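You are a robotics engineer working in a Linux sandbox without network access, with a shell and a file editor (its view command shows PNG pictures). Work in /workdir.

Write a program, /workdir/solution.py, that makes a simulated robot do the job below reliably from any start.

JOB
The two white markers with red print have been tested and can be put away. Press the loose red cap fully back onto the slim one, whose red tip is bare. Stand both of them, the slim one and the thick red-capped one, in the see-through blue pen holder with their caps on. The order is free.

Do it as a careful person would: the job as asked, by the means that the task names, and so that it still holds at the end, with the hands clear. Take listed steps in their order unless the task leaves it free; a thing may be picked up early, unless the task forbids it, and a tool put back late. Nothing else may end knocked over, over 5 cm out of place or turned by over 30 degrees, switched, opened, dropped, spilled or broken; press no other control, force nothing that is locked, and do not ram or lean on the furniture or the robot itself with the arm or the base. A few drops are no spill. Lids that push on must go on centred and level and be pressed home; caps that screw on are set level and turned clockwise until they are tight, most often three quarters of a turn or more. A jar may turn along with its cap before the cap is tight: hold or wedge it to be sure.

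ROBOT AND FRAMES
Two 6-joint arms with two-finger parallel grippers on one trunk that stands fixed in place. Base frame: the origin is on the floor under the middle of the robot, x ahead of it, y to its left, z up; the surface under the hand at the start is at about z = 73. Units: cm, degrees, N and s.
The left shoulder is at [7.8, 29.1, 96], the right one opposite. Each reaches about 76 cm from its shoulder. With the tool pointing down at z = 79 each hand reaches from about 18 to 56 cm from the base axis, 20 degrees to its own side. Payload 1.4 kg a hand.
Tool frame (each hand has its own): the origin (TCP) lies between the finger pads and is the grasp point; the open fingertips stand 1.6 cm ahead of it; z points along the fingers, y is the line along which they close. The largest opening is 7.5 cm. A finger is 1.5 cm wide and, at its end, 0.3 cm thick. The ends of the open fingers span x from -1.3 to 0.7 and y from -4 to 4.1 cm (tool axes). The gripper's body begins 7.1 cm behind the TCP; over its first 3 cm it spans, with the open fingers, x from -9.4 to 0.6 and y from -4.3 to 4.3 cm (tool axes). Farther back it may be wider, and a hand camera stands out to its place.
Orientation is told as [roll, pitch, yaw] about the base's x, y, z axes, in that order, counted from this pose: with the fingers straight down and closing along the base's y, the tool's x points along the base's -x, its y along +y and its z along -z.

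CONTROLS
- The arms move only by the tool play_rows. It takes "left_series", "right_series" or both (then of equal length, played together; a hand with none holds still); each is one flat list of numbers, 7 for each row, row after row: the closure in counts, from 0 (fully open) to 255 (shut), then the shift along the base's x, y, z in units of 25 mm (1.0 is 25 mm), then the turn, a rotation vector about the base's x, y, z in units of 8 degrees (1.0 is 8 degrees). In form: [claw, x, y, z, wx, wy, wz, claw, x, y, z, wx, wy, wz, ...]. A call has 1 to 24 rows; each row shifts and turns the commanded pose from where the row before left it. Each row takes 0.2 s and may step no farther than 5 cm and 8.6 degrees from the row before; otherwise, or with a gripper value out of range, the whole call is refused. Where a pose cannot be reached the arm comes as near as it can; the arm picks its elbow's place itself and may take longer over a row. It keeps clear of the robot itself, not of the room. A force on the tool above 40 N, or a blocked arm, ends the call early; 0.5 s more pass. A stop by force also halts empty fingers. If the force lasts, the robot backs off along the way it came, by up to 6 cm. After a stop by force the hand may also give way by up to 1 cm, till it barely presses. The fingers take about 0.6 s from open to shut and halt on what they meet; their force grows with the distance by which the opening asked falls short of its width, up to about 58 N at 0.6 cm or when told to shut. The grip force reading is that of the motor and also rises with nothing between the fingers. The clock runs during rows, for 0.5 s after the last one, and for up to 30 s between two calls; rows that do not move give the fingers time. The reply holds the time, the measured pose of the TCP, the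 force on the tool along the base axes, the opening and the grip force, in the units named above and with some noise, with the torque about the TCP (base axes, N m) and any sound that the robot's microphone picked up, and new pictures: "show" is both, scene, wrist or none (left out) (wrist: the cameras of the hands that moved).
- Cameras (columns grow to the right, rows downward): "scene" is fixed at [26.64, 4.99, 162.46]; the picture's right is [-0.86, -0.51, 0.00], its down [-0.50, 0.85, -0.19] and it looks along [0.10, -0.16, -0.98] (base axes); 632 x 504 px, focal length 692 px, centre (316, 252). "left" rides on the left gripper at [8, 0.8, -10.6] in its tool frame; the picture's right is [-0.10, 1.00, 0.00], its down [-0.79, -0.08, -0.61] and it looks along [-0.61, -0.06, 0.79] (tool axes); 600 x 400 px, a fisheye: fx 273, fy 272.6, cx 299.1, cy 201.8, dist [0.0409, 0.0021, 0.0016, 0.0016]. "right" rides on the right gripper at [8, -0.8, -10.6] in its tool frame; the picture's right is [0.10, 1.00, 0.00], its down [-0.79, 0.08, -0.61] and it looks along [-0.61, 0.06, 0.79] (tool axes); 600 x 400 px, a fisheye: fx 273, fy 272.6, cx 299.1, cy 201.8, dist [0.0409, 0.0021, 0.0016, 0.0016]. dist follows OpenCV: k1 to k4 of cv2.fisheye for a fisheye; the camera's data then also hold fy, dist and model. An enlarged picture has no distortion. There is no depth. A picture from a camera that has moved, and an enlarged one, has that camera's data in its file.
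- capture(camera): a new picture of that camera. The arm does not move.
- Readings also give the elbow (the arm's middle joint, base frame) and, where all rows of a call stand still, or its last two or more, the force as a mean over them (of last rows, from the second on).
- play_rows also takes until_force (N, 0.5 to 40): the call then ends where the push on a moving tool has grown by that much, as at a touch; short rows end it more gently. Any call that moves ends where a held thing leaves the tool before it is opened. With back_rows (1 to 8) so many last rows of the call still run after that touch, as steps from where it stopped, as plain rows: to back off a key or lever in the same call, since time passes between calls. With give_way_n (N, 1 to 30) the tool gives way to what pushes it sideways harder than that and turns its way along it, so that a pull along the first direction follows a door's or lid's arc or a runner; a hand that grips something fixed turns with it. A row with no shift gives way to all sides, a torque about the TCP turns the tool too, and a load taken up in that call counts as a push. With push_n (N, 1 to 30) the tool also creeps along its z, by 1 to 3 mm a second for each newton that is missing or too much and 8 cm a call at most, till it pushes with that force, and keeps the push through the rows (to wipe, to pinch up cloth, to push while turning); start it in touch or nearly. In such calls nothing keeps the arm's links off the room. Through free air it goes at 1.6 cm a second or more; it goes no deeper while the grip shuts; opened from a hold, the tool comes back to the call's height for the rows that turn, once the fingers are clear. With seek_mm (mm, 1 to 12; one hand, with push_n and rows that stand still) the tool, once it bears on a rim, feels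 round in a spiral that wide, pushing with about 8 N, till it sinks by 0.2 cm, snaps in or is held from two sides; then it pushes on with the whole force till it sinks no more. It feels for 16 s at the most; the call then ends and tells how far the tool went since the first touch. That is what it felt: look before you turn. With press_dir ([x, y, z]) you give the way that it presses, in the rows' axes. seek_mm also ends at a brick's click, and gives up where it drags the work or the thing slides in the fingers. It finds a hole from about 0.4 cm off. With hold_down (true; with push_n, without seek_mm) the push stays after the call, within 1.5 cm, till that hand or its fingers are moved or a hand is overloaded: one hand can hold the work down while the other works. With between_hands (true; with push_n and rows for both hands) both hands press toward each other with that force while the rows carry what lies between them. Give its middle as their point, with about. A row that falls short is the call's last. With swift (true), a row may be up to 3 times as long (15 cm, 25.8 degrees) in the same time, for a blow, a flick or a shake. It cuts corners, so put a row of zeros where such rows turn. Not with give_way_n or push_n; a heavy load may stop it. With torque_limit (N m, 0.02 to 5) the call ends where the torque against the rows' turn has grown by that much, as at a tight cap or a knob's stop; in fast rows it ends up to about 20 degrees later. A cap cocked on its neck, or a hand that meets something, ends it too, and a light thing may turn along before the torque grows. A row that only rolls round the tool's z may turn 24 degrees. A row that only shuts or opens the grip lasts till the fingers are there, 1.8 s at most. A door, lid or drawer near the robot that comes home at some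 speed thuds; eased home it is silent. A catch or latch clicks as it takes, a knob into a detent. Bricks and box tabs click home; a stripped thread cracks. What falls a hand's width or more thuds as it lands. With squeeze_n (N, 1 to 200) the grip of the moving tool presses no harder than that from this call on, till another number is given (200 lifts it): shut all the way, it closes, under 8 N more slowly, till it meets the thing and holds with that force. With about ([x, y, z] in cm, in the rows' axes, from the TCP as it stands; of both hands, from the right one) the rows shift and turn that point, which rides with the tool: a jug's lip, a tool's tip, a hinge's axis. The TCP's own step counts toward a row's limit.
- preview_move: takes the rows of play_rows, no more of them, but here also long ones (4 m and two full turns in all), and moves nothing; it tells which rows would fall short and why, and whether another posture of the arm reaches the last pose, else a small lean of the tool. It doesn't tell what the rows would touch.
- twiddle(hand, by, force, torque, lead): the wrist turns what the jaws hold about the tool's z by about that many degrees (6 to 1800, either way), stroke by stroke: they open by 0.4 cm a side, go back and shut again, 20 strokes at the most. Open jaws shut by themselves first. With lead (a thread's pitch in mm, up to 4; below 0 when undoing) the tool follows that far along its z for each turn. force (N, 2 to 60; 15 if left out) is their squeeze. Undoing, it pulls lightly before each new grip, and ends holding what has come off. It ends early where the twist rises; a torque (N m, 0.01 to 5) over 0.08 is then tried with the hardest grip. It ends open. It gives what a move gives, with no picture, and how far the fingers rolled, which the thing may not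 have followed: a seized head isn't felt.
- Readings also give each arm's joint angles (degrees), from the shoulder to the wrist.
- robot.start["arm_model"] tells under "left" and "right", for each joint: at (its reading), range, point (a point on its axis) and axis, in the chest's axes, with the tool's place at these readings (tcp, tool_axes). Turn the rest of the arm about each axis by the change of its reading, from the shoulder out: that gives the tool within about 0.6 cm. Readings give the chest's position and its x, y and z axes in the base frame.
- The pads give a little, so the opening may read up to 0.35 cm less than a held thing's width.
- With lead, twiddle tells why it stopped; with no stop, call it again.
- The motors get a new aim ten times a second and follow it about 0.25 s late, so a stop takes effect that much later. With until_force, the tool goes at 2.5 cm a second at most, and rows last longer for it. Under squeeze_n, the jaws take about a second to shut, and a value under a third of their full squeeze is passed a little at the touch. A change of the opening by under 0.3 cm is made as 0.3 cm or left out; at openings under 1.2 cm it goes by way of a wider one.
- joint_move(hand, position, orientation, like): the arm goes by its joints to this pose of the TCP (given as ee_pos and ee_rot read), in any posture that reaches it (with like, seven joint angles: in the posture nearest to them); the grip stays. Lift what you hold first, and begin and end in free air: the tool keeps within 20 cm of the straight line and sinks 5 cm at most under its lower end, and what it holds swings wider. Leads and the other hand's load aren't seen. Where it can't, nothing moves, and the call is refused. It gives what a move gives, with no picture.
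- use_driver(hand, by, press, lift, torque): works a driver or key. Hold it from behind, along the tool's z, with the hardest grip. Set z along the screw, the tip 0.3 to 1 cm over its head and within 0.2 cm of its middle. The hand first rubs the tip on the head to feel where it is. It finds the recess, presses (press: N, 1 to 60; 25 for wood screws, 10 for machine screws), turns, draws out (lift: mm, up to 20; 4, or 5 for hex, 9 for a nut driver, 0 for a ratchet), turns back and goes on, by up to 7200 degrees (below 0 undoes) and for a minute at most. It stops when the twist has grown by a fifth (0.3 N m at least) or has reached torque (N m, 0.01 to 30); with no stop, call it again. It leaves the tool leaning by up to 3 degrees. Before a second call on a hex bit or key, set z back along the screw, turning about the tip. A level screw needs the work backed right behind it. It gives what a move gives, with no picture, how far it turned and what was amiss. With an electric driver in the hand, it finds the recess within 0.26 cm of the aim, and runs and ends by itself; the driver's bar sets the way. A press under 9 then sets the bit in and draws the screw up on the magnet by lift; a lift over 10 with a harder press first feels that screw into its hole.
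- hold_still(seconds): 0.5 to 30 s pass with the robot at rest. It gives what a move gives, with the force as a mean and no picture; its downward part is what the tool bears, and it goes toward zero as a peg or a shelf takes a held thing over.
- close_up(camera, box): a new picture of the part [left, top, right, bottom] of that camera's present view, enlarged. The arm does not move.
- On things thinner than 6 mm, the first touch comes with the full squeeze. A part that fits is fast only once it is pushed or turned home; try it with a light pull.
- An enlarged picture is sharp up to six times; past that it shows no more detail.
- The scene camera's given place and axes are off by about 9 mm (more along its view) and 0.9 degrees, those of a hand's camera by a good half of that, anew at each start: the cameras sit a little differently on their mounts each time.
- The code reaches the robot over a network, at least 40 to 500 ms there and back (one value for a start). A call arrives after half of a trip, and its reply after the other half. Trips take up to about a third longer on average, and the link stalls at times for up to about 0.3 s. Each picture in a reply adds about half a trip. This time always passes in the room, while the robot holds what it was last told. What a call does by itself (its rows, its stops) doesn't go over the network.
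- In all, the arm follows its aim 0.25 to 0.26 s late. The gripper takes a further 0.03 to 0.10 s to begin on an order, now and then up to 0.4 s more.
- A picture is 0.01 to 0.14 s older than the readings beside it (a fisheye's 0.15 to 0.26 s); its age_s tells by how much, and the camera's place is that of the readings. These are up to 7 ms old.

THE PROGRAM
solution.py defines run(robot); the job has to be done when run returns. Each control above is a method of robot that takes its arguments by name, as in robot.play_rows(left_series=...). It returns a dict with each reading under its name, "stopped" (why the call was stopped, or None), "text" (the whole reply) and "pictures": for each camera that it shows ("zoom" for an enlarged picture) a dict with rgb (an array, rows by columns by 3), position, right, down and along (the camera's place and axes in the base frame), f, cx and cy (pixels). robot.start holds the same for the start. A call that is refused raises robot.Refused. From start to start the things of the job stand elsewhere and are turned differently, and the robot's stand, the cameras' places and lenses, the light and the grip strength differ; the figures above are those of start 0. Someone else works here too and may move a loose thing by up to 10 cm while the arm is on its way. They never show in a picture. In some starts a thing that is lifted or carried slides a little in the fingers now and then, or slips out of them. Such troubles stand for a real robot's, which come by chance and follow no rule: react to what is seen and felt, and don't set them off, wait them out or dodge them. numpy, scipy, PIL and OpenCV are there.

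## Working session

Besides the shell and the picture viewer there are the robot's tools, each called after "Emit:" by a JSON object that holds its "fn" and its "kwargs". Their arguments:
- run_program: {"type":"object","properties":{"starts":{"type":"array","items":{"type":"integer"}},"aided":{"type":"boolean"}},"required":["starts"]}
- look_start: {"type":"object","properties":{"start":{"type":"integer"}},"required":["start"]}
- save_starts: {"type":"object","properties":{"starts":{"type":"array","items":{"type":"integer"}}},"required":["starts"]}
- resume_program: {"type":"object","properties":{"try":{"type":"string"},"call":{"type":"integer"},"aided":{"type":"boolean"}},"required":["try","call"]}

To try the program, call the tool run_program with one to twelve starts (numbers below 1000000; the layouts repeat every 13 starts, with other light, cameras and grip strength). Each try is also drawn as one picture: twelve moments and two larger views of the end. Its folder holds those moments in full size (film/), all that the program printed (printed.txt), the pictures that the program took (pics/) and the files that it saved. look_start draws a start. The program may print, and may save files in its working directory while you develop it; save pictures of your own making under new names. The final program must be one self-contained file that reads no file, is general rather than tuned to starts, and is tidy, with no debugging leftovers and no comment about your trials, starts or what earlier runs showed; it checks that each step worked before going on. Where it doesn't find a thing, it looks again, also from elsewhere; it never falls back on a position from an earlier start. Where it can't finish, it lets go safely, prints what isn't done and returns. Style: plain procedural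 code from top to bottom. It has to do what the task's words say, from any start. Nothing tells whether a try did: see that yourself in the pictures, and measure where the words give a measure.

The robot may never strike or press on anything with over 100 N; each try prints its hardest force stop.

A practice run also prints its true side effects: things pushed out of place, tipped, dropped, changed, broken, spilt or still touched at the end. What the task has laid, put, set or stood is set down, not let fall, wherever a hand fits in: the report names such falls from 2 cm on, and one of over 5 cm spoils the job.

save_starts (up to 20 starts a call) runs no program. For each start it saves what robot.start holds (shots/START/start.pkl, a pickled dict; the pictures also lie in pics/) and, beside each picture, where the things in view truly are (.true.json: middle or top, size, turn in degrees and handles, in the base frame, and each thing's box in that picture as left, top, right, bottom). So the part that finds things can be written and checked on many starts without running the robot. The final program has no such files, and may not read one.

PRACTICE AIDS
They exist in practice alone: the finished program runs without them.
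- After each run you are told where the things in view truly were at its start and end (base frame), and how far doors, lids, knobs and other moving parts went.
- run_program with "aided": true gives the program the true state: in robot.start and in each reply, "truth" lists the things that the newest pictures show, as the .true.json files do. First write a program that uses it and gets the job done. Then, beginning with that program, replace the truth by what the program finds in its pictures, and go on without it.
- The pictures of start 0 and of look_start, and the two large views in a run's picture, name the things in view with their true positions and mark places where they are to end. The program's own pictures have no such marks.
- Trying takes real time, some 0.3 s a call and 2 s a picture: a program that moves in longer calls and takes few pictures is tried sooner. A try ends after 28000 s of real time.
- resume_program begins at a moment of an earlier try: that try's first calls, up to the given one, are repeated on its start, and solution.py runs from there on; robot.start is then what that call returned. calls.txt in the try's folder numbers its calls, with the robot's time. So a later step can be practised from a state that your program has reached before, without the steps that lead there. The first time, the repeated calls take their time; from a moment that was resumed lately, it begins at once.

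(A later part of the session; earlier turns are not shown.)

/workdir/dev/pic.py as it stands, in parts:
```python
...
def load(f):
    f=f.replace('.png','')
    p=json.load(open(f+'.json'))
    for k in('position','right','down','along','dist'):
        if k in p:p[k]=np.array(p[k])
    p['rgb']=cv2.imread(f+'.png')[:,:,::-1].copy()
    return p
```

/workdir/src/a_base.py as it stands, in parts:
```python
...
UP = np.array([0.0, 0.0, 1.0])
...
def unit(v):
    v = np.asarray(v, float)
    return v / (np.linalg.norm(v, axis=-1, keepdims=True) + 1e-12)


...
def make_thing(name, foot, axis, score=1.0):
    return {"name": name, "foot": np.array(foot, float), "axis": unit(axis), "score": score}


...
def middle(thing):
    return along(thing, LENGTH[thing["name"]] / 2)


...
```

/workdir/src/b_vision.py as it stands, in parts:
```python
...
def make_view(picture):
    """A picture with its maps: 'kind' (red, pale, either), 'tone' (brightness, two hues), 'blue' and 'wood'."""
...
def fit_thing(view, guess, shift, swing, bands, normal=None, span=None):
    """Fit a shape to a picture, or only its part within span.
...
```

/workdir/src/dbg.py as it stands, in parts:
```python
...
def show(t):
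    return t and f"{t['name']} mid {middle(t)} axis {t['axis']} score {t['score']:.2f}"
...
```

```bash
cd /workdir && cat src/c_motion.py src/d_look.py
```

```text
# ---------------------------------------------------------------- the arms

PAD = np.array([-0.3, 0.0, 1.0])  # tool frame: where the fingertips hold a round thing
CAMERA = np.array([8.0, 0.0, -10.6])


def link_angles(arm, pose):
    """The six angles of the arm's links for a pose of the tool; NaN out of reach."""
    p, R = pose
    wrist = p + R @ arm["wrist"] - arm["base"]
    bearing = np.arctan2(wrist[1], wrist[0])
    out = np.array([np.cos(bearing), np.sin(bearing), 0.0])
    z = R[:, 2]
    pitch = np.arctan2(z @ out, z[2]) % (2 * np.pi)
    upper, fore, last = arm["links"]
    r, h = wrist @ out - arm["shoulder"] - last * np.sin(pitch), wrist[2] - last * np.cos(pitch)
    d = np.hypot(r, h)
    if not abs(upper - fore) < d < upper + fore:
        return np.full(6, np.nan)
    shoulder = np.arctan2(r, h) - np.arccos((upper ** 2 + d ** 2 - fore ** 2) / (2 * upper * d))
    elbow = np.pi - np.arccos((upper ** 2 + fore ** 2 - d ** 2) / (2 * upper * fore))
    unrolled = out * np.cos(pitch) - UP * np.sin(pitch)
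    swing = np.arcsin(np.clip(z[1] * out[0] - z[0] * out[1], -1, 1))
    roll = np.arctan2(-unrolled @ R[:, 1], unrolled @ R[:, 0])
    return np.degrees([bearing, shoulder, elbow, pitch - shoulder - elbow, swing, roll])


def make_arm(start, hand):
    model = start["arm_model"][hand]
    chest, origin = np.array(start["chest axes"]).T, np.array(start["chest position"])
    points = np.array(model["point"])[JOINTS] @ chest.T + origin
    axes = unit(np.array(model["axis"])[JOINTS] @ chest.T)
    pose = chest @ model["tcp"] + origin, Rotation.from_matrix(chest @ np.array(model["tool_axes"]).T).as_matrix()
    wrist, z = points[5] + axes[5] * ((points[4] - points[5]) @ axes[5]), pose[1][:, 2]
    arm = {"at": np.array(model["at"])[JOINTS], "range": np.array(model["range"])[JOINTS], "points": points,
           "axes": axes, "pose": pose, "wrist": pose[1].T @ (wrist - pose[0]),
           "base": np.r_[points[0, :2], points[1, 2]], "shoulder": np.linalg.norm((points[1] - points[0])[:2]),
           "links": np.linalg.norm(np.diff([points[1], points[2], points[3], wrist], axis=0), axis=1),
           "sign": np.sign([axes[0, 2], 1, 1, 1, axes[4] @ np.cross(z, axes[1]), axes[5] @ z])}
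    arm["zero"] = arm["at"] - arm["sign"] * link_angles(arm, pose)
    return arm


def joints_for(hand, pose):
    arm = state["arm"][hand]
    return arm["zero"] + arm["sign"] * link_angles(arm, pose)


def chain(hand, joints):
    """The tool's pose at these joint angles, and each joint's place and axis."""
    arm = state["arm"][hand]
    turns = Rotation.from_rotvec(arm["axes"] * np.radians(joints - arm["at"])[:, None]).as_matrix()
    R, t, points, axes = np.eye(3), np.zeros(3), [], []
    for point, axis, Q in zip(arm["points"], arm["axes"], turns):
        points.append(R @ point + t)
        axes.append(R @ axis)
        R, t = R @ Q, t + R @ (point - Q @ point)
    return (R @ arm["pose"][0] + t, R @ arm["pose"][1]), np.array(points), np.array(axes)


def joint_margin(hand, pose):
    """Degrees to the nearest joint limit or to a stretched elbow."""
    joints, limits = joints_for(hand, pose), state["arm"][hand]["range"]
    margins = np.minimum(joints - limits[:, 0], limits[:, 1] - joints) - [0, 0, 24, 0, 0, 0]
    return -99.0 if np.isnan(margins).any() else float(margins.min())


def hand_pose(hand):
    reply = state["reply"]
    R = Rotation.from_euler("xyz", reply[hand + "_ee_rot"], degrees=True).as_matrix() @ DOWN
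    return np.array(reply[hand + "_ee_pos"], float), R


def finger_gap(hand):
    return float(state["reply"][hand + "_finger_gap"])


def raised(pose, height):
    return pose[0] + UP * height, pose[1]


def other_hand(hand):
    return HANDS[1 - HANDS.index(hand)]


# ---------------------------------------------------------------- keeping clear

def hand_spheres(gap, held=None):
    """The hand as spheres (x, y, z, radius) in the tool frame; the first two are the fingertips."""
    finger = [(-0.3, 1.0, 0.3), (0.0, -0.5, 0.5), (-1.2, -0.5, 0.5), (-0.1, -2.3, 0.75), (-2.6, -2.3, 0.6),
              (-0.4, -4.2, 1.05), (-2.6, -4.2, 1.0), (-4.8, -4.2, 0.9)] + [(x, -6.1, 1.3) for x in (-0.6, -3.1, -5.6, -8.1)]
    spheres = [(x, side * (gap / 2 + r), z, r) for x, z, r in finger for side in (-1, 1)]
    spheres += [(x, y, -8.4, 1.5) for x in (-0.8, -3.2, -5.6, -8.0) for y in (-2.9, 0, 2.9)]
    spheres += [(-4.4, 0, -12, 3.5), (-4.4, 0, -16.6, 5), (-4.4, 0, -23, 6), (2, 0, -12.5, 1.3), (5, 0, -12, 1.3), (8.6, 0, -11.4, 2.4)]
    if held:
        spheres += [(*along(held, s), RADIUS[held["name"]]) for s in np.linspace(0.5, LENGTH[held["name"]] - 0.5, 7)]
    return np.array(spheres)


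def placed_spheres(spheres, pose):
    return pose[0] + spheres[:, :3] @ pose[1].T, spheres[:, 3]


def clearance(points, radii, ignore=None):
    """The least distance from these spheres to the holder and to the job's things on the desk."""
    least = 99.0
    holder = state["holder"]
    if holder:
        out = np.linalg.norm(points[:, :2] - holder["top"][:2], axis=1) - HOLDER_RADIUS
        over = points[:, 2] - DESK - HOLDER_HEIGHT - (3.6 if state["stored"] else 0)
        least = np.min(np.where((out > 0) & (over > 0), np.hypot(out, over), np.maximum(out, over)) - radii)
    for name, thing in state["things"].items():
        if name != ignore:
            distances = segment_distance(points, thing["foot"], along(thing, LENGTH[name]))
            least = min(least, np.min(distances - radii) - RADIUS[name])
    return float(least)


def clearance_of_hands(points, radii, hand):
    """The least distance from these spheres to the other hand."""
    other = other_hand(hand)
    centres, sizes = placed_spheres(hand_spheres(finger_gap(other), state["held"][other]), hand_pose(other))
    return float(np.min(np.linalg.norm(points[:, None] - centres, axis=2) - radii[:, None] - sizes))


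# ---------------------------------------------------------------- moving

def play(hand, poses, rest=0, **options):
    """Take the aim through these poses, a row for each. False if the arm was stopped."""
    rows, (p0, R0) = [], state["aim"][hand]
    for p, R in poses:
        rows.append([state["claw"][hand], *((p - p0) / 2.5), *(turn_vector(R @ R0.T) / 8)])
        p0, R0 = p, R
    rows += [[state["claw"][hand], 0, 0, 0, 0, 0, 0]] * rest
    state["aim"][hand] = p0, R0
    for i in range(0, len(rows), 24):
        series = [float(v) for row in rows[i:i + 24] for v in row]
        reply = state["reply"] = state["robot"].play_rows(**{hand + "_series": series}, **options)
        debug_reply(hand, reply)
        if reply["stopped"]:
            state["aim"][hand] = hand_pose(hand)
            return False
    return True


def move(hand, pose, step=2.0, rest=0):
    """Take the aim along a straight line."""
    p0, R0 = state["aim"][hand]
    shift, swing = pose[0] - p0, turn_vector(pose[1] @ R0.T)
    n = int(max(np.linalg.norm(shift) / step, np.linalg.norm(swing) / 6)) + 1
    return play(hand, [(p0 + shift * i / n, Rotation.from_rotvec(np.radians(swing) * i / n).as_matrix() @ R0)
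                       for i in range(1, n + 1)], rest)


def steer(hand, pose, step=1.0):
    """Move the aim by as much as the measured pose is off the wanted one."""
    (p, R), (aim_p, aim_R) = hand_pose(hand), state["aim"][hand]
    return move(hand, (aim_p + pose[0] - p, pose[1] @ R.T @ aim_R), step)


def settle(hand, pose, tolerance=0.12, tries=4):
    """Bring the measured pose to the wanted one, against the joints' friction."""
    for _ in range(tries):
        p, R = hand_pose(hand)
        if np.linalg.norm(pose[0] - p) < tolerance and np.linalg.norm(turn_vector(pose[1] @ R.T)) < 8 * tolerance:
            break
        if not steer(hand, pose) or np.linalg.norm(state["aim"][hand][0] - hand_pose(hand)[0]) > 2.0:
            return False
    return True


def grip(hand, gap, squeeze=200):
    """Open the fingers to gap, or shut them with 0."""
    state["claw"][hand] = 255 * (1 - gap / 7.5)
    play(hand, [], 1, squeeze_n=squeeze)
    play(hand, [], 2)


def joint_path(hand, poses):
    """Row-sized steps from pose to pose, even in the joints; None if one is out of reach."""
    path = []
    for a, b in zip(poses, poses[1:]):
        qa, qb = joints_for(hand, a), joints_for(hand, b)
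        if np.isnan(qa + qb).any():
            return None
        n = int(max(np.abs(qb - qa).max() / 7, np.linalg.norm(b[0] - a[0]) / 3)) + 1
        while True:
            leg = [chain(hand, qa + (qb - qa) * i / n)[0] for i in range(1, n)] + [b]
            if all(np.linalg.norm(d[0] - c[0]) < 3.2 and np.trace(d[1] @ c[1].T) > 1 + 2 * np.cos(np.radians(8))
                   for c, d in zip([a] + leg, leg)):
                break
            n += 1 + n // 6
        path += leg
    return path


def lifted(hand, pose, spheres, floor):
    """The pose raised till all of the hand is above floor, drawn toward the shoulder if reach needs it."""
    points, radii = placed_spheres(spheres, pose)
    p, R = raised(pose, max(0.0, floor - np.min(points[:, 2] - radii)))
    inward = unit(across(state["arm"][hand]["base"] - p, UP))
    options = [(p + inward * d, R) for d in (0, 2, 4, 7, 10, 14, -3, -6)]
    return next((o for o in options if joint_margin(hand, o) > 0), pose)


def parking_pose(hand):
    side = 1 if hand == "left" else -1
    return np.array([30.0, side * 40.0, 99.0]), turn(UP, side * 20) @ turn([0, 1, 0], -25) @ DOWN


def travel(hand, goal):
    """Go to a pose over the things on the desk, by the shortest of a few ways that keeps clear."""
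    start = state["aim"][hand]
    spheres = hand_spheres(max(finger_gap(hand), 7.5 * (1 - state["claw"][hand] / 255)), state["held"][hand])

    def room(pose):
        points, radii = placed_spheres(spheres, pose)
        return np.array([clearance(points, radii), clearance_of_hands(points, radii, hand),
                         np.min(points[:, 2] - radii) - DESK - 6])

    wanted = np.minimum(3.0, np.minimum(room(start), room(goal)) - 0.3)
    best, best_room = None, -np.inf
    for floor, detour in [(8, 0), (13, 0), (18, 0), (24, 0), (18, 1)]:
        stops = [start, lifted(hand, start, spheres, DESK + floor)] + [parking_pose(hand)] * detour
        path = joint_path(hand, stops + [lifted(hand, goal, spheres, DESK + floor), goal])
        if path:
            spare = min(np.min(room(pose) - wanted) for pose in path)
            if spare > best_room:
                best, best_room = path, spare
            if spare >= 0:
                break
    debug("travel", hand, goal[0], "rows", best and len(best), "spare", best_room)
    return best is not None and best_room > -1.5 and play(hand, best)


def park(hand):
    pose = parking_pose(hand)
    if np.linalg.norm(state["aim"][hand][0] - pose[0]) > 1 and not travel(hand, pose):
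        move(hand, raised(hand_pose(hand), 5))
        travel(hand, pose)


def lower(hand, pose, beyond, step=0.4):
    """Go straight down to the pose and at most `beyond` farther, till something bears the hand.

    Returns how far above the pose the hand came to rest, or None if it met nothing."""
    stalled = 0.0
    while True:
        before = hand_pose(hand)[0]
        if before[2] < pose[0][2] - beyond:
            return None
        aim_p, aim_R = state["aim"][hand]
        correction = np.clip(0.6 * (pose[0] - before), -0.25, 0.25) * [1, 1, 0] * (stalled == 0)
        moved = move(hand, (aim_p + correction - UP * step, aim_R), 0.5)
        sunk = before[2] - hand_pose(hand)[0][2]
        stalled = stalled + step - sunk if sunk < 0.5 * step else 0.0
        lag = hand_pose(hand)[0][2] - state["aim"][hand][0][2]
        if not moved or (stalled > 0.25 and lag > 0.75) or lag > 1.4:
            return float(hand_pose(hand)[0][2] - pose[0][2])


# ---------------------------------------------------------------- looking

def mounted(picture, camera):
    view = make_view(picture)
    if camera in HANDS:
        view["position"] = view["position"] + hand_pose(camera)[1] @ state["mount"][camera]
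    return view


def look(camera):
    reply = state["robot"].capture(camera=camera)
    state["truth"] = reply.get("truth", [])
    view = state["view"][camera] = mounted(reply["pictures"][camera], camera)
    return view


def look_closely(camera, points, margin):
    """An enlarged view of these points, with margin (cm) all round; the plain view if they fill it."""
    lens = state["view"][camera]
    if camera in HANDS:
        (p, R), (offset, axes) = hand_pose(camera), state["lens"][camera]
        right, down, ahead = axes @ R.T
        lens = dict(lens, position=p + R @ (offset + state["mount"][camera]), right=right, down=down, along=ahead)
    points = np.array(points)
    pixels, size = project(lens, points), np.array(lens["rgb"].shape[1::-1])
    pad = margin / pixel_size(lens, points.mean(0))
    low, high = np.maximum(pixels.min(0) - pad, 0), np.minimum(pixels.max(0) + pad, size)
    if np.min(high - low) < 12 or np.max(high - low) > 330:
        return look(camera)
    reply = state["robot"].close_up(camera=camera, box=[int(v) for v in (*low, *high)])
    state["truth"] = reply.get("truth", [])
    return mounted(reply["pictures"]["zoom"], camera)


def ends(thing):
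    return [thing["foot"], along(thing, LENGTH[thing["name"]])]


def begin(robot):
    start = robot.start
    state.clear()
    state.update(robot=robot, reply=start, things={}, holder=None, stored=[], arm={}, aim={}, claw={}, lens={},
                 held=dict.fromkeys(HANDS), mount={hand: np.zeros(3) for hand in HANDS}, view=dict(start["pictures"]))
    for hand in HANDS:
        picture = start["pictures"][hand]
        p, R = state["aim"][hand] = hand_pose(hand)
        state["arm"][hand] = make_arm(start, hand)
        state["claw"][hand] = 0
        state["lens"][hand] = R.T @ (picture["position"] - p), camera_axes(picture) @ R
```

```bash
cd /workdir && cat dev/e3.py dev/e4.py; echo ------; cat dev/e5.py; echo -----; cat dev/e6.py; echo ----; cat dev/t1.py dev/t2.py dev/pic.py dev/mont.py dev/sum.py
```

```text
def holding_pose(thing, s, toward, lean, roll=0.0):
    """The tool with its pads at s on a thing, its camera on the side `toward`, leaning that way from upright."""
    c, n = np.cos(np.radians(lean)), np.sin(np.radians(lean))
    x, z = toward * c - UP * n, -UP * c - toward * n
    R = turn(toward, roll) @ np.c_[x, np.cross(z, x), z]
    return along(thing, s) - R @ PAD, R
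def pose_for(held, foot, axis, az):
    R = aligning(held["axis"], axis)
    f = R @ across(-CAMERA * [1, 0, 0] if abs(held["axis"][2]) > .8 else UP, held["axis"])
    R = turn(axis, az - azimuth(f)) @ R
    return foot - R @ held["foot"], R
def two_view(guess, views, spans=None):
    fits = [fit_thing(v, guess, [.8, .8, .8], [4, 4], [.45, .25, .12, .05]) for v in views]
    return fits
def run(robot):
    begin(robot)
    T = {t["name"]: t for t in robot.start["truth"] if "centre" in t and t["centre"][0] < 60.5}
    state["holder"] = {"top": np.array(T["pen holder"]["centre"]) + [0, 0, 5.5]}
    bare = make_thing("bare", np.array(T["red ink slim permanent marker"]["centre"]) + [0, 6.35, 0.05], [0, -1, 0])
    cap = make_thing("cap", np.array(T["slim permanent marker cap"]["centre"]) - [0, 0, 2.1], UP)
    for h in HANDS: park(h)
    look("scene"); look_closely("scene", [state["holder"]["top"]], 7.5)
    for h in HANDS: look(h)
    h = "right"
    g = holding_pose(bare, 7.6, bare["axis"], 25)
    grip(h, 3.4); travel(h, raised(g, 6)); look(h); move(h, raised(g, 2)); settle(h, raised(g, 1.5))
    v = look(h); f = fit_thing(v, bare, [1, 1, .7], [4, 3], [.6, .3, .15, .08]); debug_fit(v, [f], "bare"); debug(show(f))
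    VERBOSE[0] = 1
    g = holding_pose(f, 7.6, unit(across(f["axis"], UP)), 25)
    debug(lower(h, g, 1.2)); grip(h, 0); state["held"][h] = to_tool(f, hand_pose(h))
    state["held"][h]["foot"][1] = 0; state["held"][h]["axis"][1] = 0
    VERBOSE[0] = 0
    move(h, raised(hand_pose(h), 8))
    v = look(h); f = fit_thing(v, to_base(state["held"][h], hand_pose(h)), [.3, .3, .3], [3, 3], [.3, .15, .06]); debug_fit(v, [f], "held")
    debug("held", state["held"][h], to_tool(f, hand_pose(h)))
    state["held"][h] = to_tool(f, hand_pose(h))
    park(h)
    h = "left"
    g = holding_pose(cap, 2.7, heading(170.), 20)
    grip(h, 4); travel(h, raised(g, 7)); look(h); move(h, raised(g, 3.5)); settle(h, raised(g, 3))
    v = look_closely(h, ends(cap), 3); f = fit_thing(v, cap, [1, 1, .5], [3, 3], [.5, .25, .12, .05]); debug_fit(v, [f], "cap"); debug(show(f))
    g = holding_pose(dict(f, axis=UP, foot=middle(f) - UP * 2.15), 2.7, heading(170.), 20)
    VERBOSE[0] = 1
    steer(h, raised(g, 1.5)); settle(h, g); grip(h, 0, 30); state["held"][h] = to_tool(f, hand_pose(h))
    VERBOSE[0] = 0
    move(h, raised(hand_pose(h), 8))
    c = to_base(state["held"][h], hand_pose(h))
    v = look_closely(h, ends(c), 2); f = fit_thing(v, c, [.3, .3, .3], [3, 3], [.3, .15, .06]); debug_fit(v, [f], "heldcap")
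    debug("held", state["held"][h], to_tool(f, hand_pose(h)))
    state["held"][h] = to_tool(f, hand_pose(h))
    park(h)
    spot = np.array([31, -3, DESK])
    pr = pose_for(state["held"]["right"], spot, UP, 125)
    pl = pose_for(state["held"]["left"], spot + UP * (NIB + 1.5), UP, 25)
    debug(joints_for("right", pr), joints_for("left", pl))
    travel("right", raised(pr, 3))
    VERBOSE[0] = 1
    debug(lower("right", pr, 1.2))
    travel("left", raised(pl, 4)); move("left", pl); settle("left", pl)
    look("scene")
    m = to_base(state["held"]["right"], hand_pose("right")); c = to_base(state["held"]["left"], hand_pose("left"))
    debug(show(m), show(c)); debug_truth("red ink slim permanent marker", "slim permanent marker cap")
    for h in HANDS:
        look(h)
        v = look_closely(h, [along(m, 6), along(c, 4.3)], 2)
        a, b = two_view(m, [v])[0], two_view(c, [v])[0]
        debug_fit(v, [a, b], "align" + h); debug(show(a), show(b))
    import pickle
    pickle.dump({k: state[k] for k in ("aim", "held", "claw", "arm", "lens", "holder")}, open("state.pkl", "wb"))
def holding_pose(thing, s, toward, lean, roll=0.0):
    c, n = np.cos(np.radians(lean)), np.sin(np.radians(lean))
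    x, z = toward * c - UP * n, -UP * c - toward * n
    R = turn(toward, roll) @ np.c_[x, np.cross(z, x), z]
    return along(thing, s) - R @ PAD, R
def stand_pose(foot, s, lean, az):
    c, n = np.cos(np.radians(lean)), np.sin(np.radians(lean))
    x, z = UP * c + heading(az) * n, heading(az) * c - UP * n
    R = np.c_[x, np.cross(z, x), z]
    return foot + UP * s - R @ PAD, R
def prev(hand, poses):
    rows, (p0, R0) = [], state["aim"][hand]
    for p, R in poses:
        rows += [state["claw"][hand], *((p - p0) / 2.5), *(turn_vector(R @ R0.T) / 8)]
        p0, R0 = p, R
    try:
        return state["robot"].preview_move(**{hand + "_series": [float(v) for v in rows]})
    except state["robot"].Refused as e:
        return {"text": "REFUSED " + str(e)}
def run(robot):
    begin(robot)
    print(robot.start["arm_model"])
    for h in HANDS: park(h)
    grip("left", 1.27); grip("right", 1.14)
    cap = make_thing("cap", [0, 0, 0], UP)
    first = True
    for x in (22, 26, 30, 34):
        for az in (0., 45., 90.):
            for beta in (0, 20):
                c = dict(cap, foot=np.array([x, -3, DESK]))
                g = holding_pose(c, 2.7, heading(az + 180), beta)
                r = prev("left", [raised(g, 14 - i) for i in range(16)])
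                if first: print({k: v for k, v in r.items() if k != "text"})
                first = False
                print("BODY", x, az, beta, g[0], joint_margin("left", g), "|", r["text"][:420].replace("\n", " / "))
    spot = np.array([33, -3, DESK + 2])
    for lean, azr in [(25, 125.), (15, 125.), (5, 125.), (15, 90.)]:
        pr = stand_pose(spot, 7.6, lean, azr)
        travel("right", raised(pr, 3)); move("right", pr); settle("right", pr)
        print("RIGHT", lean, azr, hand_pose("right")[0], joint_margin("right", pr))
        for az in np.arange(-100., 161, 20):
            for beta in (15,):
                c = dict(cap, foot=spot + UP * SHOULDER)
                g = holding_pose(c, 2.7, heading(az + 180), beta)
                m = joint_margin("left", g)
                if m < 0:
                    print("ARM", lean, azr, az, beta, "margin", m); continue
                mid = (g[0] + [-2, 14, 9], g[1])
                r = prev("left", [mid] + [raised(g, 9 - i) for i in range(13)])
                pts, rad = placed_spheres(hand_spheres(1.27), g)
                print("ARM", lean, azr, az, beta, "margin", round(m), "clear", round(clearance_of_hands(pts, rad, "left"), 1), "|", r["text"][:420].replace("\n", " / "))
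        move("right", raised(pr, 4))
------
def holding_pose(thing, s, toward, lean, roll=0.0):
    c, n = np.cos(np.radians(lean)), np.sin(np.radians(lean))
    x, z = toward * c - UP * n, -UP * c - toward * n
    R = turn(toward, roll) @ np.c_[x, np.cross(z, x), z]
    return along(thing, s) - R @ PAD, R
def stand_pose(foot, s, lean, az):
    c, n = np.cos(np.radians(lean)), np.sin(np.radians(lean))
    x, z = UP * c + heading(az) * n, heading(az) * c - UP * n
    R = np.c_[x, np.cross(z, x), z]
    return foot + UP * s - R @ PAD, R
def prev(hand, poses):
    rows, (p0, R0) = [], state["aim"][hand]
    for p, R in poses:
        rows += [state["claw"][hand], *((p - p0) / 2.5), *(turn_vector(R @ R0.T) / 8)]
        p0, R0 = p, R
    try:
        return state["robot"].preview_move(**{hand + "_series": [float(v) for v in rows]})
    except state["robot"].Refused as e:
        return {"text": "REFUSED " + str(e)}

import re
def prev2(pl, pr):
    out = {}
    for hand, poses in (("left", pl), ("right", pr)):
        rows, (p0, R0) = [], state["aim"][hand]
        for p, R in poses:
            rows += [state["claw"][hand], *((p - p0) / 2.5), *(turn_vector(R @ R0.T) / 8)]
            p0, R0 = p, R
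        out[hand + "_series"] = [float(v) for v in rows]
    try:
        return state["robot"].preview_move(**out)["text"]
    except state["robot"].Refused as e:
        return "REFUSED " + str(e)
def brief(t):
    if "every row" in t: return "ok"
    m = re.findall(r"(left|right) hand would fall short: row ([\d, ]+) \(row \d+: (.{0,30})", t)
    return ";".join(h[0] + r.split(",")[0] + "-" + r.split(", ")[-1] + ("A" if "other" in w else "J" if "joint" in w else "B") for h, r, w in m) or t[:80]
def run(robot):
    begin(robot)
    for h in HANDS: park(h)
    grip("left", 1.27); grip("right", 1.14)
    cap = make_thing("cap", [0, 0, 0], UP)
    spot = np.array([33, -3, DESK])
    for lean in (15, 20, 25, 30, 35):
        for azr in (115., 125., 140.):
            pr = stand_pose(spot, 7.6, lean, azr)
            if joint_margin("right", pr) < 1: continue
            line = []
            for az in (-120, -100, -60, -20, 0, 20, 40):
                g = holding_pose(dict(cap, foot=spot + UP * SHOULDER), 2.7, heading(az + 180.), 15)
                mid = (g[0] + [-2, 14, 9], g[1])
                L = [state["aim"]["left"], mid] + [raised(g, 9 - i) for i in range(13)]
                line.append(f"{az}:" + brief(prev2(L, [pr] * len(L))))
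            print(lean, azr, round(joint_margin("right", pr)), line)
    for lean in (25, 20, 30):
        pr = stand_pose(spot + UP * 2, 7.6, lean, 125.)
        travel("right", raised(pr, 3)); move("right", pr); settle("right", pr)
        line = []
        for az in (-120, -100, -60, -20, 0, 20, 40):
            g = holding_pose(dict(cap, foot=spot + UP * (2 + SHOULDER)), 2.7, heading(az + 180.), 15)
            mid = (g[0] + [-2, 14, 9], g[1])
            line.append(f"{az}:" + brief(prev("left", [state["aim"]["left"], mid] + [raised(g, 9 - i) for i in range(13)])["text"]))
        print("real", lean, line)
        for az in (20, -100):
          for dz in (10, 6, 2):
            print("  map az", az, "dz", dz)
            for dy in (4, 0, -4, -8):
                g = holding_pose(dict(cap, foot=spot + UP * (2 + SHOULDER)), 2.7, heading(az + 180.), 15)
                L = [(g[0] + [-9, 14, dz], g[1])] + [(g[0] + [dx, dy, dz], g[1]) for dx in range(-9, 10, 2)]
                t = prev("left", L)["text"]
                m = re.search(r"fall short: row ([\d, ]+)", t)
                rows = [int(v) for v in m.group(1).replace(",", " ").split()] if m else []
                print("     dy", dy, "".join("#" if i + 1 in rows else "." for i in range(len(L))), brief(t))
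          if lean != 25: break
-----
def holding_pose(thing, s, toward, lean, roll=0.0):
    c, n = np.cos(np.radians(lean)), np.sin(np.radians(lean))
    x, z = toward * c - UP * n, -UP * c - toward * n
    R = turn(toward, roll) @ np.c_[x, np.cross(z, x), z]
    return along(thing, s) - R @ PAD, R
def stand_pose(foot, s, lean, az):
    c, n = np.cos(np.radians(lean)), np.sin(np.radians(lean))
    x, z = UP * c + heading(az) * n, heading(az) * c - UP * n
    R = np.c_[x, np.cross(z, x), z]
    return foot + UP * s - R @ PAD, R
def prev(hand, poses):
    rows, (p0, R0) = [], state["aim"][hand]
    for p, R in poses:
        rows += [state["claw"][hand], *((p - p0) / 2.5), *(turn_vector(R @ R0.T) / 8)]
        p0, R0 = p, R
    try:
        return state["robot"].preview_move(**{hand + "_series": [float(v) for v in rows]})
    except state["robot"].Refused as e:
        return {"text": "REFUSED " + str(e)}

import re
def prev2(pl, pr):
    out = {}
    for hand, poses in (("left", pl), ("right", pr)):
        rows, (p0, R0) = [], state["aim"][hand]
        for p, R in poses:
            rows += [state["claw"][hand], *((p - p0) / 2.5), *(turn_vector(R @ R0.T) / 8)]
            p0, R0 = p, R
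        out[hand + "_series"] = [float(v) for v in rows]
    try:
        return state["robot"].preview_move(**out)["text"]
    except state["robot"].Refused as e:
        return "REFUSED " + str(e)
def brief(t):
    if "every row" in t: return "ok"
    m = re.findall(r"(left|right) hand would fall short: row ([\d, ]+) \(row \d+: (.{0,30})", t)
    return ";".join(h[0] + r.split(",")[0] + "-" + r.split(", ")[-1] + ("A" if "other" in w else "J" if "joint" in w else "B") for h, r, w in m) or t[:80]

def viewing_pose(hand, target, az, elevation, distance, above=15):
    offset, axes = state["lens"][hand]
    ahead = heading(az) * np.cos(np.radians(elevation - above)) - UP * np.sin(np.radians(elevation - above))
    right = heading(az + 90)
    R = np.array([right, np.cross(ahead, right), ahead]).T @ axes
    eye = target - distance * (heading(az) * np.cos(np.radians(elevation)) - UP * np.sin(np.radians(elevation)))
    return eye - R @ offset, R
def run(robot):
    import pickle
    begin(robot)
    T = {t["name"]: t for t in robot.start["truth"] if "centre" in t and t["centre"][0] < 62}
    top = np.array(T["pen holder"]["centre"]) + [0, 0, 5.5]
    state["holder"] = {"top": top}
    for h in HANDS: park(h)
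    look("scene"); look_closely("scene", [top], 7.5)
    grip("left", 1.27); grip("right", 1.14)
    cap = make_thing("cap", [0, 0, 0], UP)
    data = []
    for xy in [(27, 0), (33, -3), (33, 6), (29, -9)]:
      spot = np.array([*xy, DESK])
      for lean in (18, 25):
        for azr in (100., 110., 120.):
            pr = stand_pose(spot, 7.4, lean, azr)
            if joint_margin("right", pr) < 4: continue
            line = []
            for az in (-150, -120, -90, -60, -20):
              for beta in (15, 23):
                g = holding_pose(dict(cap, foot=spot + UP * SHOULDER), 2.8, heading(az + 180.), beta)
                if joint_margin("left", raised(g, 4)) < 2: line.append("   -   "); continue
                n = heading(azr + 180)
                L = [(g[0] - 14 * n + UP * 6, g[1])] + [(g[0] + n * d + UP * dz, g[1]) for dz in (4.5, 0) for d in (-2, -1, 0, 1, 2, 3, 4, 5, 6, 7)]
                t = prev2(L, [pr] * len(L))
                m = re.search(r"left hand would fall short: row ([\d, ]+)", t)
                rows = [int(v) for v in m.group(1).replace(",", " ").split()] if m else []
                data.append((pr, L, rows, t))
                a = min([r - 4 for r in rows if 2 <= r <= 11] + [8]); b = min([r - 14 for r in rows if r >= 12] + [8])
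                line.append(f"{az}/{beta}:{a},{b}" + ("J" if "joint" in t else "") + ("R" if "right hand" in t else ""))
            print(xy, lean, azr, round(joint_margin("right", pr)), " ".join(line))
    pickle.dump(data, open("guard.pkl", "wb"))
    grip("left", 7.5); grip("right", 7.5)
    for h, views in (("left", [(-45., 35, 26), (-70., 20, 24), (-30., 12, 26), (-50., 50, 24)]), ("right", [(30., 35, 22), (60., 15, 22), (30., 55, 20)])):
        for az, el, d in views:
            pose = viewing_pose(h, top, az, el, d)
            debug(h, az, el, d, pose[0], joint_margin(h, pose))
            if joint_margin(h, pose) > 2 and travel(h, pose):
                look(h); look_closely(h, [top, top - UP * 10], 7)
        park(h)
----
import sys,os,time,pickle,json
exec(open('src/a_base.py').read()+open('src/b_vision.py').read())
np.set_printoptions(precision=2,suppress=True,linewidth=160)
for s in [0,2,3,4,5,8,10,11,12]:
    st=pickle.load(open(f'shots/{s}/start.pkl','rb'))
    T={t['name']:t for t in json.load(open(f'shots/{s}/pics/000_scene.true.json'))['things'] if 'centre' in t and t['centre'][0]<56}
    v=make_view(st['pictures']['scene'])
    for name,tn,stand in[('bare','red ink slim permanent marker',0),('thick','red ink permanent marker',0),('cap','slim permanent marker cap',1),('slim','red ink slim permanent marker',0),('cap','slim permanent marker cap',0)]:
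        t0=time.time();G=rough_guesses(v,name,stand)[:3];o=''
        for g in G:
            f=fit_thing(v,g,[.4,.4,0],[0,0] if stand else [4,0],[.3,.15],first=300)
            o+=f" | {middle(f)[:2]-T[tn]['centre'][:2]} az {azimuth(f['axis']):.0f} {g['score']:.2f} {f['score']:.2f}"
        print(s,name,stand,f'{time.time()-t0:.1f}s',o)
import sys,pickle,json,glob,time,os; sys.path.insert(0,'dev')
exec(''.join(open(f'src/{n}.py').read() for n in('a_base','dbg','b_vision')))
from pic import load
os.system('rm -rf /tmp/f; mkdir /tmp/f'); FITDIR[0]='/tmp/f/'
for f,c,d in [('runs/005_start3/pics/005_zoom',(50.2,-4.5),.7)]+[(f,(48.6,-3),.7 if '005' in f else 3) for f in sorted(glob.glob('runs/008_start2/pics/*_zoom.png'))]+[(f,(48.6,-3),3) for f in ['runs/008_start2/pics/210_left','runs/008_start2/pics/225_right']]:
    v=make_view(load(f)); t=time.time()
    h=fit_holder(v,np.array([*c,RIM]),5,d); print(f[-20:],h,round(time.time()-t,1))
ims=[]
for n in list(range(0,6))+list(range(7,19)):
    st=pickle.load(open(f'shots/{n}/start.pkl','rb'))
    v=make_view(st['pictures']['scene'])
    T=[t for t in json.load(open(f'shots/{n}/pics/000_scene.true.json'))['things'] if t['name']=='pen holder' and 'centre' in t]
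    print(n,T and T[0]['centre'],blue_spots(v))
    ims.append(np.clip(free_desk(v,[])[::-1,::-1]*40,0,255).astype(np.uint8))
cv2.imwrite('dev/b.png',np.vstack([np.hstack(ims[i:i+6]) for i in (0,6,12)]))
import json,numpy as np,cv2
def load(f):
    f=f.replace('.png','')
    p=json.load(open(f+'.json'))
    for k in('position','right','down','along','dist'):
        if k in p:p[k]=np.array(p[k])
    p['rgb']=cv2.imread(f+'.png')[:,:,::-1].copy()
    return p
import sys
from PIL import Image, ImageDraw
out=sys.argv[1]; cols=int(sys.argv[2]); w=int(sys.argv[3]); fs=sys.argv[4:]
ims=[Image.open(f).convert('RGB') for f in fs]
ims=[i.resize((w,int(i.height*w/i.width)),Image.LANCZOS) for i in ims]
h=max(i.height for i in ims)
rows=(len(ims)+cols-1)//cols
W=Image.new('RGB',(w*cols,h*rows))
for k,(i,f) in enumerate(zip(ims,fs)):
    ImageDraw.Draw(i).text((3,3),'/'.join(f.split('/')[-3:]),fill=(0,255,0))
    W.paste(i,(w*(k%cols),h*(k//cols)))
W.save(out)
import json,glob,pickle,os
for s in sorted(int(x) for x in os.listdir('shots')):
    if not os.path.exists(f'shots/{s}/start.pkl'): continue
    st=pickle.load(open(f'shots/{s}/start.pkl','rb'))
    print('==',s,'L',st['left_ee_pos'],'R',st['right_ee_pos'],'cam',st['pictures']['scene']['position'],st['pictures']['scene']['along'],st['pictures']['scene']['f'], st['chest position'])
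    seen={}
    for c in ['scene','left','right']:
        for t in json.load(open(f'shots/{s}/pics/000_{c}.true.json'))['things']:
            if 'centre' in t: seen[(t['name'],tuple(t['centre']))]=t
    for k,t in sorted(seen.items()):
        if t['name'] in('pen holder','red ink permanent marker','red ink slim permanent marker','slim permanent marker cap','permanent marker cap'):
            print('   ',t['name'],t['centre'],t.get('size'),t.get('yaw'),t.get('tilt'),t.get('foot_top_z'))
```

View /workdir/start0/pics/000_scene.png

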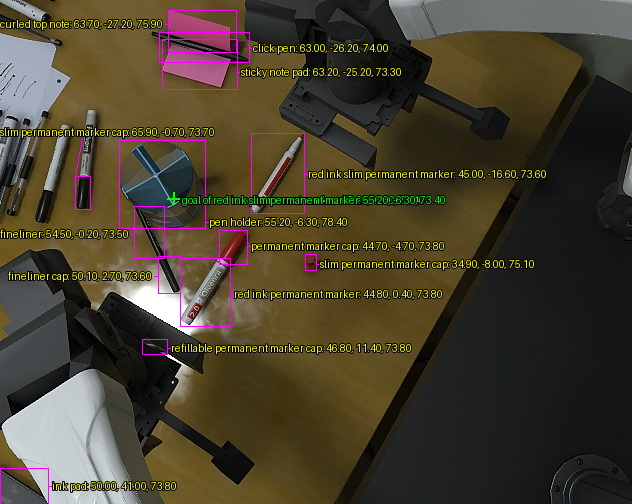

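```bash
cd /workdir && cat runs/005_start3/printed.txt | head -120; ls runs/005_start3 runs/005_start3/pics
```

```text
[0] travel left [30. 40. 99.] rows 13 spare 9.69
[3] travel right [ 30. -40.  99.] rows 12 spare 15.92
[12] travel right [ 40.   -13.54  80.43] rows 18 spare 0.3
[22] bare mid [ 39.97 -11.06  73.71] axis [-0.01 -1.   -0.04] score 0.77
[24]     right [ 40.27 -13.21  75.89] lag [ 0.14 -0.2   0.26] [ 0.01 -0.27  0.07] F [-0.8 -0.3  2. ] gap 3.36
[25]     right [ 40.41 -13.12  75.74] lag [ 0.28 -0.11  0.51] [ 0.11 -0.63  0.09] F [ 0.3 -0.4  1.7] gap 3.36
[26]     right [ 40.39 -13.11  75.18] lag [ 0.26 -0.1   0.35] [ 0.11 -0.54  0.14] F [ 0.6 -0.4  3.1] gap 3.36
[27]     right [ 40.25 -13.03  74.79] lag [ 0.37 -0.08  0.36] [ 0.12 -0.63  0.19] F [ 0.2 -0.7  2.5] gap 3.34
[28]     right [ 40.25 -13.02  74.77] lag [ 0.55 -0.09  0.74] [ 0.11 -0.63  0.09] F [ 3.3 -0.7  4.6] gap 3.36
[30]     right [ 40.25 -13.02  74.75] lag [ 0.55 -0.09  1.12] [ 0.11 -0.63  0.09] F [ 1.5 -1.8  7.4] gap 3.36
[30] 0.31
[31]     right [ 39.35 -13.07  74.7 ] lag [-0.35 -0.14  1.07] [ 0.51  1.18 -0.44] F [ 0.5 -1.6  7.1] gap 1.14
[32]     right [ 39.35 -13.07  74.7 ] lag [-0.35 -0.14  1.07] [ 0.51  1.18 -0.44] F [ 0.2 -1.8  7.7] gap 1.14
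[34] held {'name': 'bare', 'foot': array([-7.21,  0.  ,  4.29]), 'axis': array([ 0.92,  0.  , -0.4 ]), 'score': 0.7711544074336487} {'name': 'bare', 'foot': array([-7.64,  0.05,  4.68]), 'axis': array([ 0.91,  0.  , -0.41]), 'score': 0.5007795076910038}
[34] travel right [ 30. -40.  99.] rows 18 spare 0.51
[42] travel left [29.29 -2.89 83.54] rows 21 spare 0.4
[50] cap mid [29.76 -3.76 76.26] axis [-0.07  0.04  1.  ] score 0.85
[52]     left [29.1  -3.28 78.68] lag [-0.05  0.16  0.08] [-0.43  0.28 -0.17] F [-2.8  5.4  1.9] gap 4.01
[53] TEXT ["left hand out of reach, approached as far as the arm can: row 1 (row 1: the arm would meet the robot's body; short by 0.3 cm and 0.0 degrees)"]
[53]     left [29.12 -3.34 78.61] lag [-0.07  0.47  1.05] [ 0.09  0.49 -0.  ] F [-0.9  2.7  1.3] gap 4.01
[54] TEXT ["left hand out of reach, approached as far as the arm can: row 1 (row 1: the arm would meet the robot's body; short by 0.5 cm and 0.0 degrees)"]
[54]     left [29.12 -3.35 78.61] lag [-0.09  0.77  2.02] [0.6  0.71 0.17] F [-1.1  3.6  0.2] gap 4.01
[56]     left [29.29 -3.73 78.66] lag [0.08 0.39 2.07] [0.18 0.48 0.13] F [-0.8  0.3  1.5] gap 1.27
[57]     left [29.29 -3.73 78.67] lag [0.08 0.39 2.08] [0.18 0.48 0.13] F [-0.3  1.4  1.5] gap 1.27
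[59] held {'name': 'cap', 'foot': array([ 0.97, -0.02,  4.5 ]), 'axis': array([-0.27,  0.03, -0.96]), 'score': 0.8511960315724264} {'name': 'cap', 'foot': array([0.91, 0.21, 4.7 ]), 'axis': array([-0.19,  0.07, -0.98]), 'score': 0.5641015359358481}
[59] travel left [30. 40. 99.] rows 21 spare 0.3
[65] [18.92 58.55 93.53 59.81 28.66 54.61] [ 51.77  38.02  66.43  76.97 101.5   77.31]
[65] travel right [31.62 -3.99 84.89] rows 19 spare 0.3
[71]     right [31.66 -4.14 84.57] lag [ 0.07 -0.26  0.08] [-0.51 -0.45  0.31] F [-1.9  0.2  2. ] gap 1.12
[72]     right [31.72 -4.03 84.26] lag [ 0.16 -0.25  0.17] [-0.38 -0.62  0.25] F [-1.1 -0.1  1.5] gap 1.12
[73]     right [31.67 -4.02 83.89] lag [ 0.17 -0.26  0.2 ] [-0.49 -0.64  0.24] F [-0.1  0.   0.3] gap 1.12
[74]     right [31.61 -3.97 83.47] lag [ 0.14 -0.23  0.18] [-0.46 -0.68  0.25] F [-3.  -1.   2.3] gap 1.12
[75]     right [31.56 -3.99 83.06] lag [ 0.09 -0.24  0.17] [-0.51 -0.45  0.31] F [-1.6 -1.4  1.6] gap 1.12
[76]     right [31.54 -3.99 82.7 ] lag [ 0.03 -0.24  0.21] [-0.54 -0.58  0.32] F [-1.5 -0.8  2.3] gap 1.12
[77]     right [31.47 -3.96 82.24] lag [-0.08 -0.21  0.15] [-0.65 -0.25  0.35] F [-1.7 -1.   2.6] gap 1.12
[78]     right [31.53 -3.96 81.87] lag [-0.11 -0.2   0.18] [-0.64 -0.09  0.33] F [-2.4 -1.2  1.5] gap 1.12
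[79]     right [31.72 -3.87 81.7 ] lag [ 0.03 -0.09  0.41] [-0.33 -0.17  0.08] F [-2.7  1.2  1.4] gap 1.12
[80]     right [31.76 -3.77 81.66] lag [0.07 0.01 0.77] [ 0.11  0.24 -0.14] F [-3.  -0.9  3.9] gap 1.12
[80] -0.23
[80] travel left [31.24 -3.48 95.96] rows 20 spare 0.77
[85] TEXT ['left hand out of reach, approached as far as the arm can: row 18 (row 18: joint 4 at its end (1 is at the shoulder); short by 2.0 cm and 1.0 degrees)']
[85]     left [33.66  1.27 98.95] lag [2.42 4.75 2.99] [-2.11  1.1  -0.45] F [-4.   4.2 -0.9] gap 1.27
[86]     left [33.95  1.21 94.52] lag [2.71 4.69 2.56] [-1.36  1.35 -0.32] F [ 1.8 -1.9  2.1] gap 1.27
[88] TEXT ['left hand out of reach, approached as far as the arm can: row 6 (row 6: the arm would meet the other arm; short by 0.6 cm and 0.0 degrees)']
[88]     left [31.44 -2.63 92.59] lag [2.92 5.53 3.19] [-1.64  1.31 -0.37] F [-3.5  5.4 -0.4] gap 1.27
[88] bare mid [31.16 -2.75 79.13] axis [ 0. -0.  1.] score 0.50 cap mid [31.21 -2.17 89.98] axis [-0.  0.  1.] score 0.56
[88] TRUTH red ink slim permanent marker [31.1, -3.2, 79.4] yaw 82.0 tilt 1
[88] TRUTH slim permanent marker cap [31.6, -1.6, 89.3] yaw -145.0 tilt 7
[88] bare mid [29.68 -2.62 79.05] axis [ 0.01 -0.17  0.99] score 0.16 cap mid [31.13 -2.17 89.81] axis [-0.1  -0.05  0.99] score 0.65
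[88] bare mid [30.91 -1.91 78.7 ] axis [ 0.01 -0.1   1.  ] score 0.31 cap mid [32.4  -2.81 90.47] axis [ 0.15 -0.1   0.98] score 0.76
runs/005_start3:
calls.txt
film
film.png
fit_001_bare.jpg
fit_002_held.jpg
fit_003_cap.jpg
fit_004_heldcap.jpg
fit_005_alignleft.jpg
fit_006_alignright.jpg
pics
printed.txt
solution.py
state.pkl

runs/005_start3/pics:
000_left.json
000_left.png
000_right.json
000_right.png
000_scene.json
000_scene.png
004_scene.json
004_scene.png
005_zoom.json
005_zoom.png
006_left.json
006_left.png
007_right.json
007_right.png
012_right.json
012_right.png
019_right.json
019_right.png
031_right.json
031_right.png
038_left.json
038_left.png
041_zoom.json
041_zoom.png
050_zoom.json
050_zoom.png
070_scene.json
070_scene.png
071_left.json
071_left.png
072_zoom.json
072_zoom.png
073_right.json
073_right.png
074_zoom.json
074_zoom.png
```

```bash
cd /workdir && cat > dev/t3.py <<'EOF'
import sys,pickle,json,glob,time,os; sys.path.insert(0,'dev')
exec(''.join(open(f'src/{n}.py').read() for n in('a_base','dbg','b_vision')))
from pic import load
os.system('rm -rf /tmp/f; mkdir /tmp/f'); FITDIR[0]='/tmp/f/'
m=make_thing('bare',np.array([31.16,-2.75,79.13])-UP*6.35,UP); c=make_thing('cap',np.array([31.21,-2.17,89.98])-UP*2.15,UP)
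for f in ['072_zoom','074_zoom','071_left','073_right']:
    v=make_view(load('runs/005_start3/pics/'+f)); 
    for g,span in((m,None),(m,(8.6,12.7)),(c,None)):
        t=time.time()
        n=np.cross(UP,unit(middle(g)-v['position']))
        r=fit_thing(v,g,[1.,1.,.5],[5,3],[.6,.3,.15,.06],normal=n,span=span); print(f,show(r),round(time.time()-t,1))
EOF
python3 dev/t3.py && python3 dev/mont.py dev/a.png 3 560 /tmp/f/*.jpg
```

```text
072_zoom bare mid [31.19 -2.86 78.96] axis [ 0.04 -0.13  0.99] score 0.26 0.3
072_zoom bare mid [32.99 -4.25 78.99] axis [ 0.01 -0.03  1.  ] score 0.28 0.2
072_zoom cap mid [31.3  -2.09 89.58] axis [-0.09 -0.03  1.  ] score 0.78 0.2
074_zoom bare mid [31.07 -2.23 78.95] axis [ 0.   -0.08  1.  ] score 0.42 0.2
074_zoom bare mid [31.   -2.42 79.45] axis [ 0.05 -0.11  0.99] score 0.80 0.1
074_zoom cap mid [32.29 -2.53 90.34] axis [ 0.11 -0.05  0.99] score 0.84 0.2
071_left bare mid [30.39 -2.96 79.46] axis [ 0.1  -0.14  0.98] score 0.36 0.2
071_left bare mid [32.36 -4.73 80.64] axis [-0.    0.02  1.  ] score 0.34 0.2
071_left cap mid [31.61 -1.97 89.24] axis [-0.05 -0.01  1.  ] score 0.79 0.2
073_right bare mid [30.99 -2.61 79.35] axis [ 0.04 -0.07  1.  ] score 0.36 0.2
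073_right bare mid [30.47 -1.49 78.65] axis [ 0.08 -0.16  0.98] score 0.71 0.2
073_right cap mid [32.18 -2.33 90.23] axis [ 0.1  -0.05  0.99] score 0.83 0.1
```

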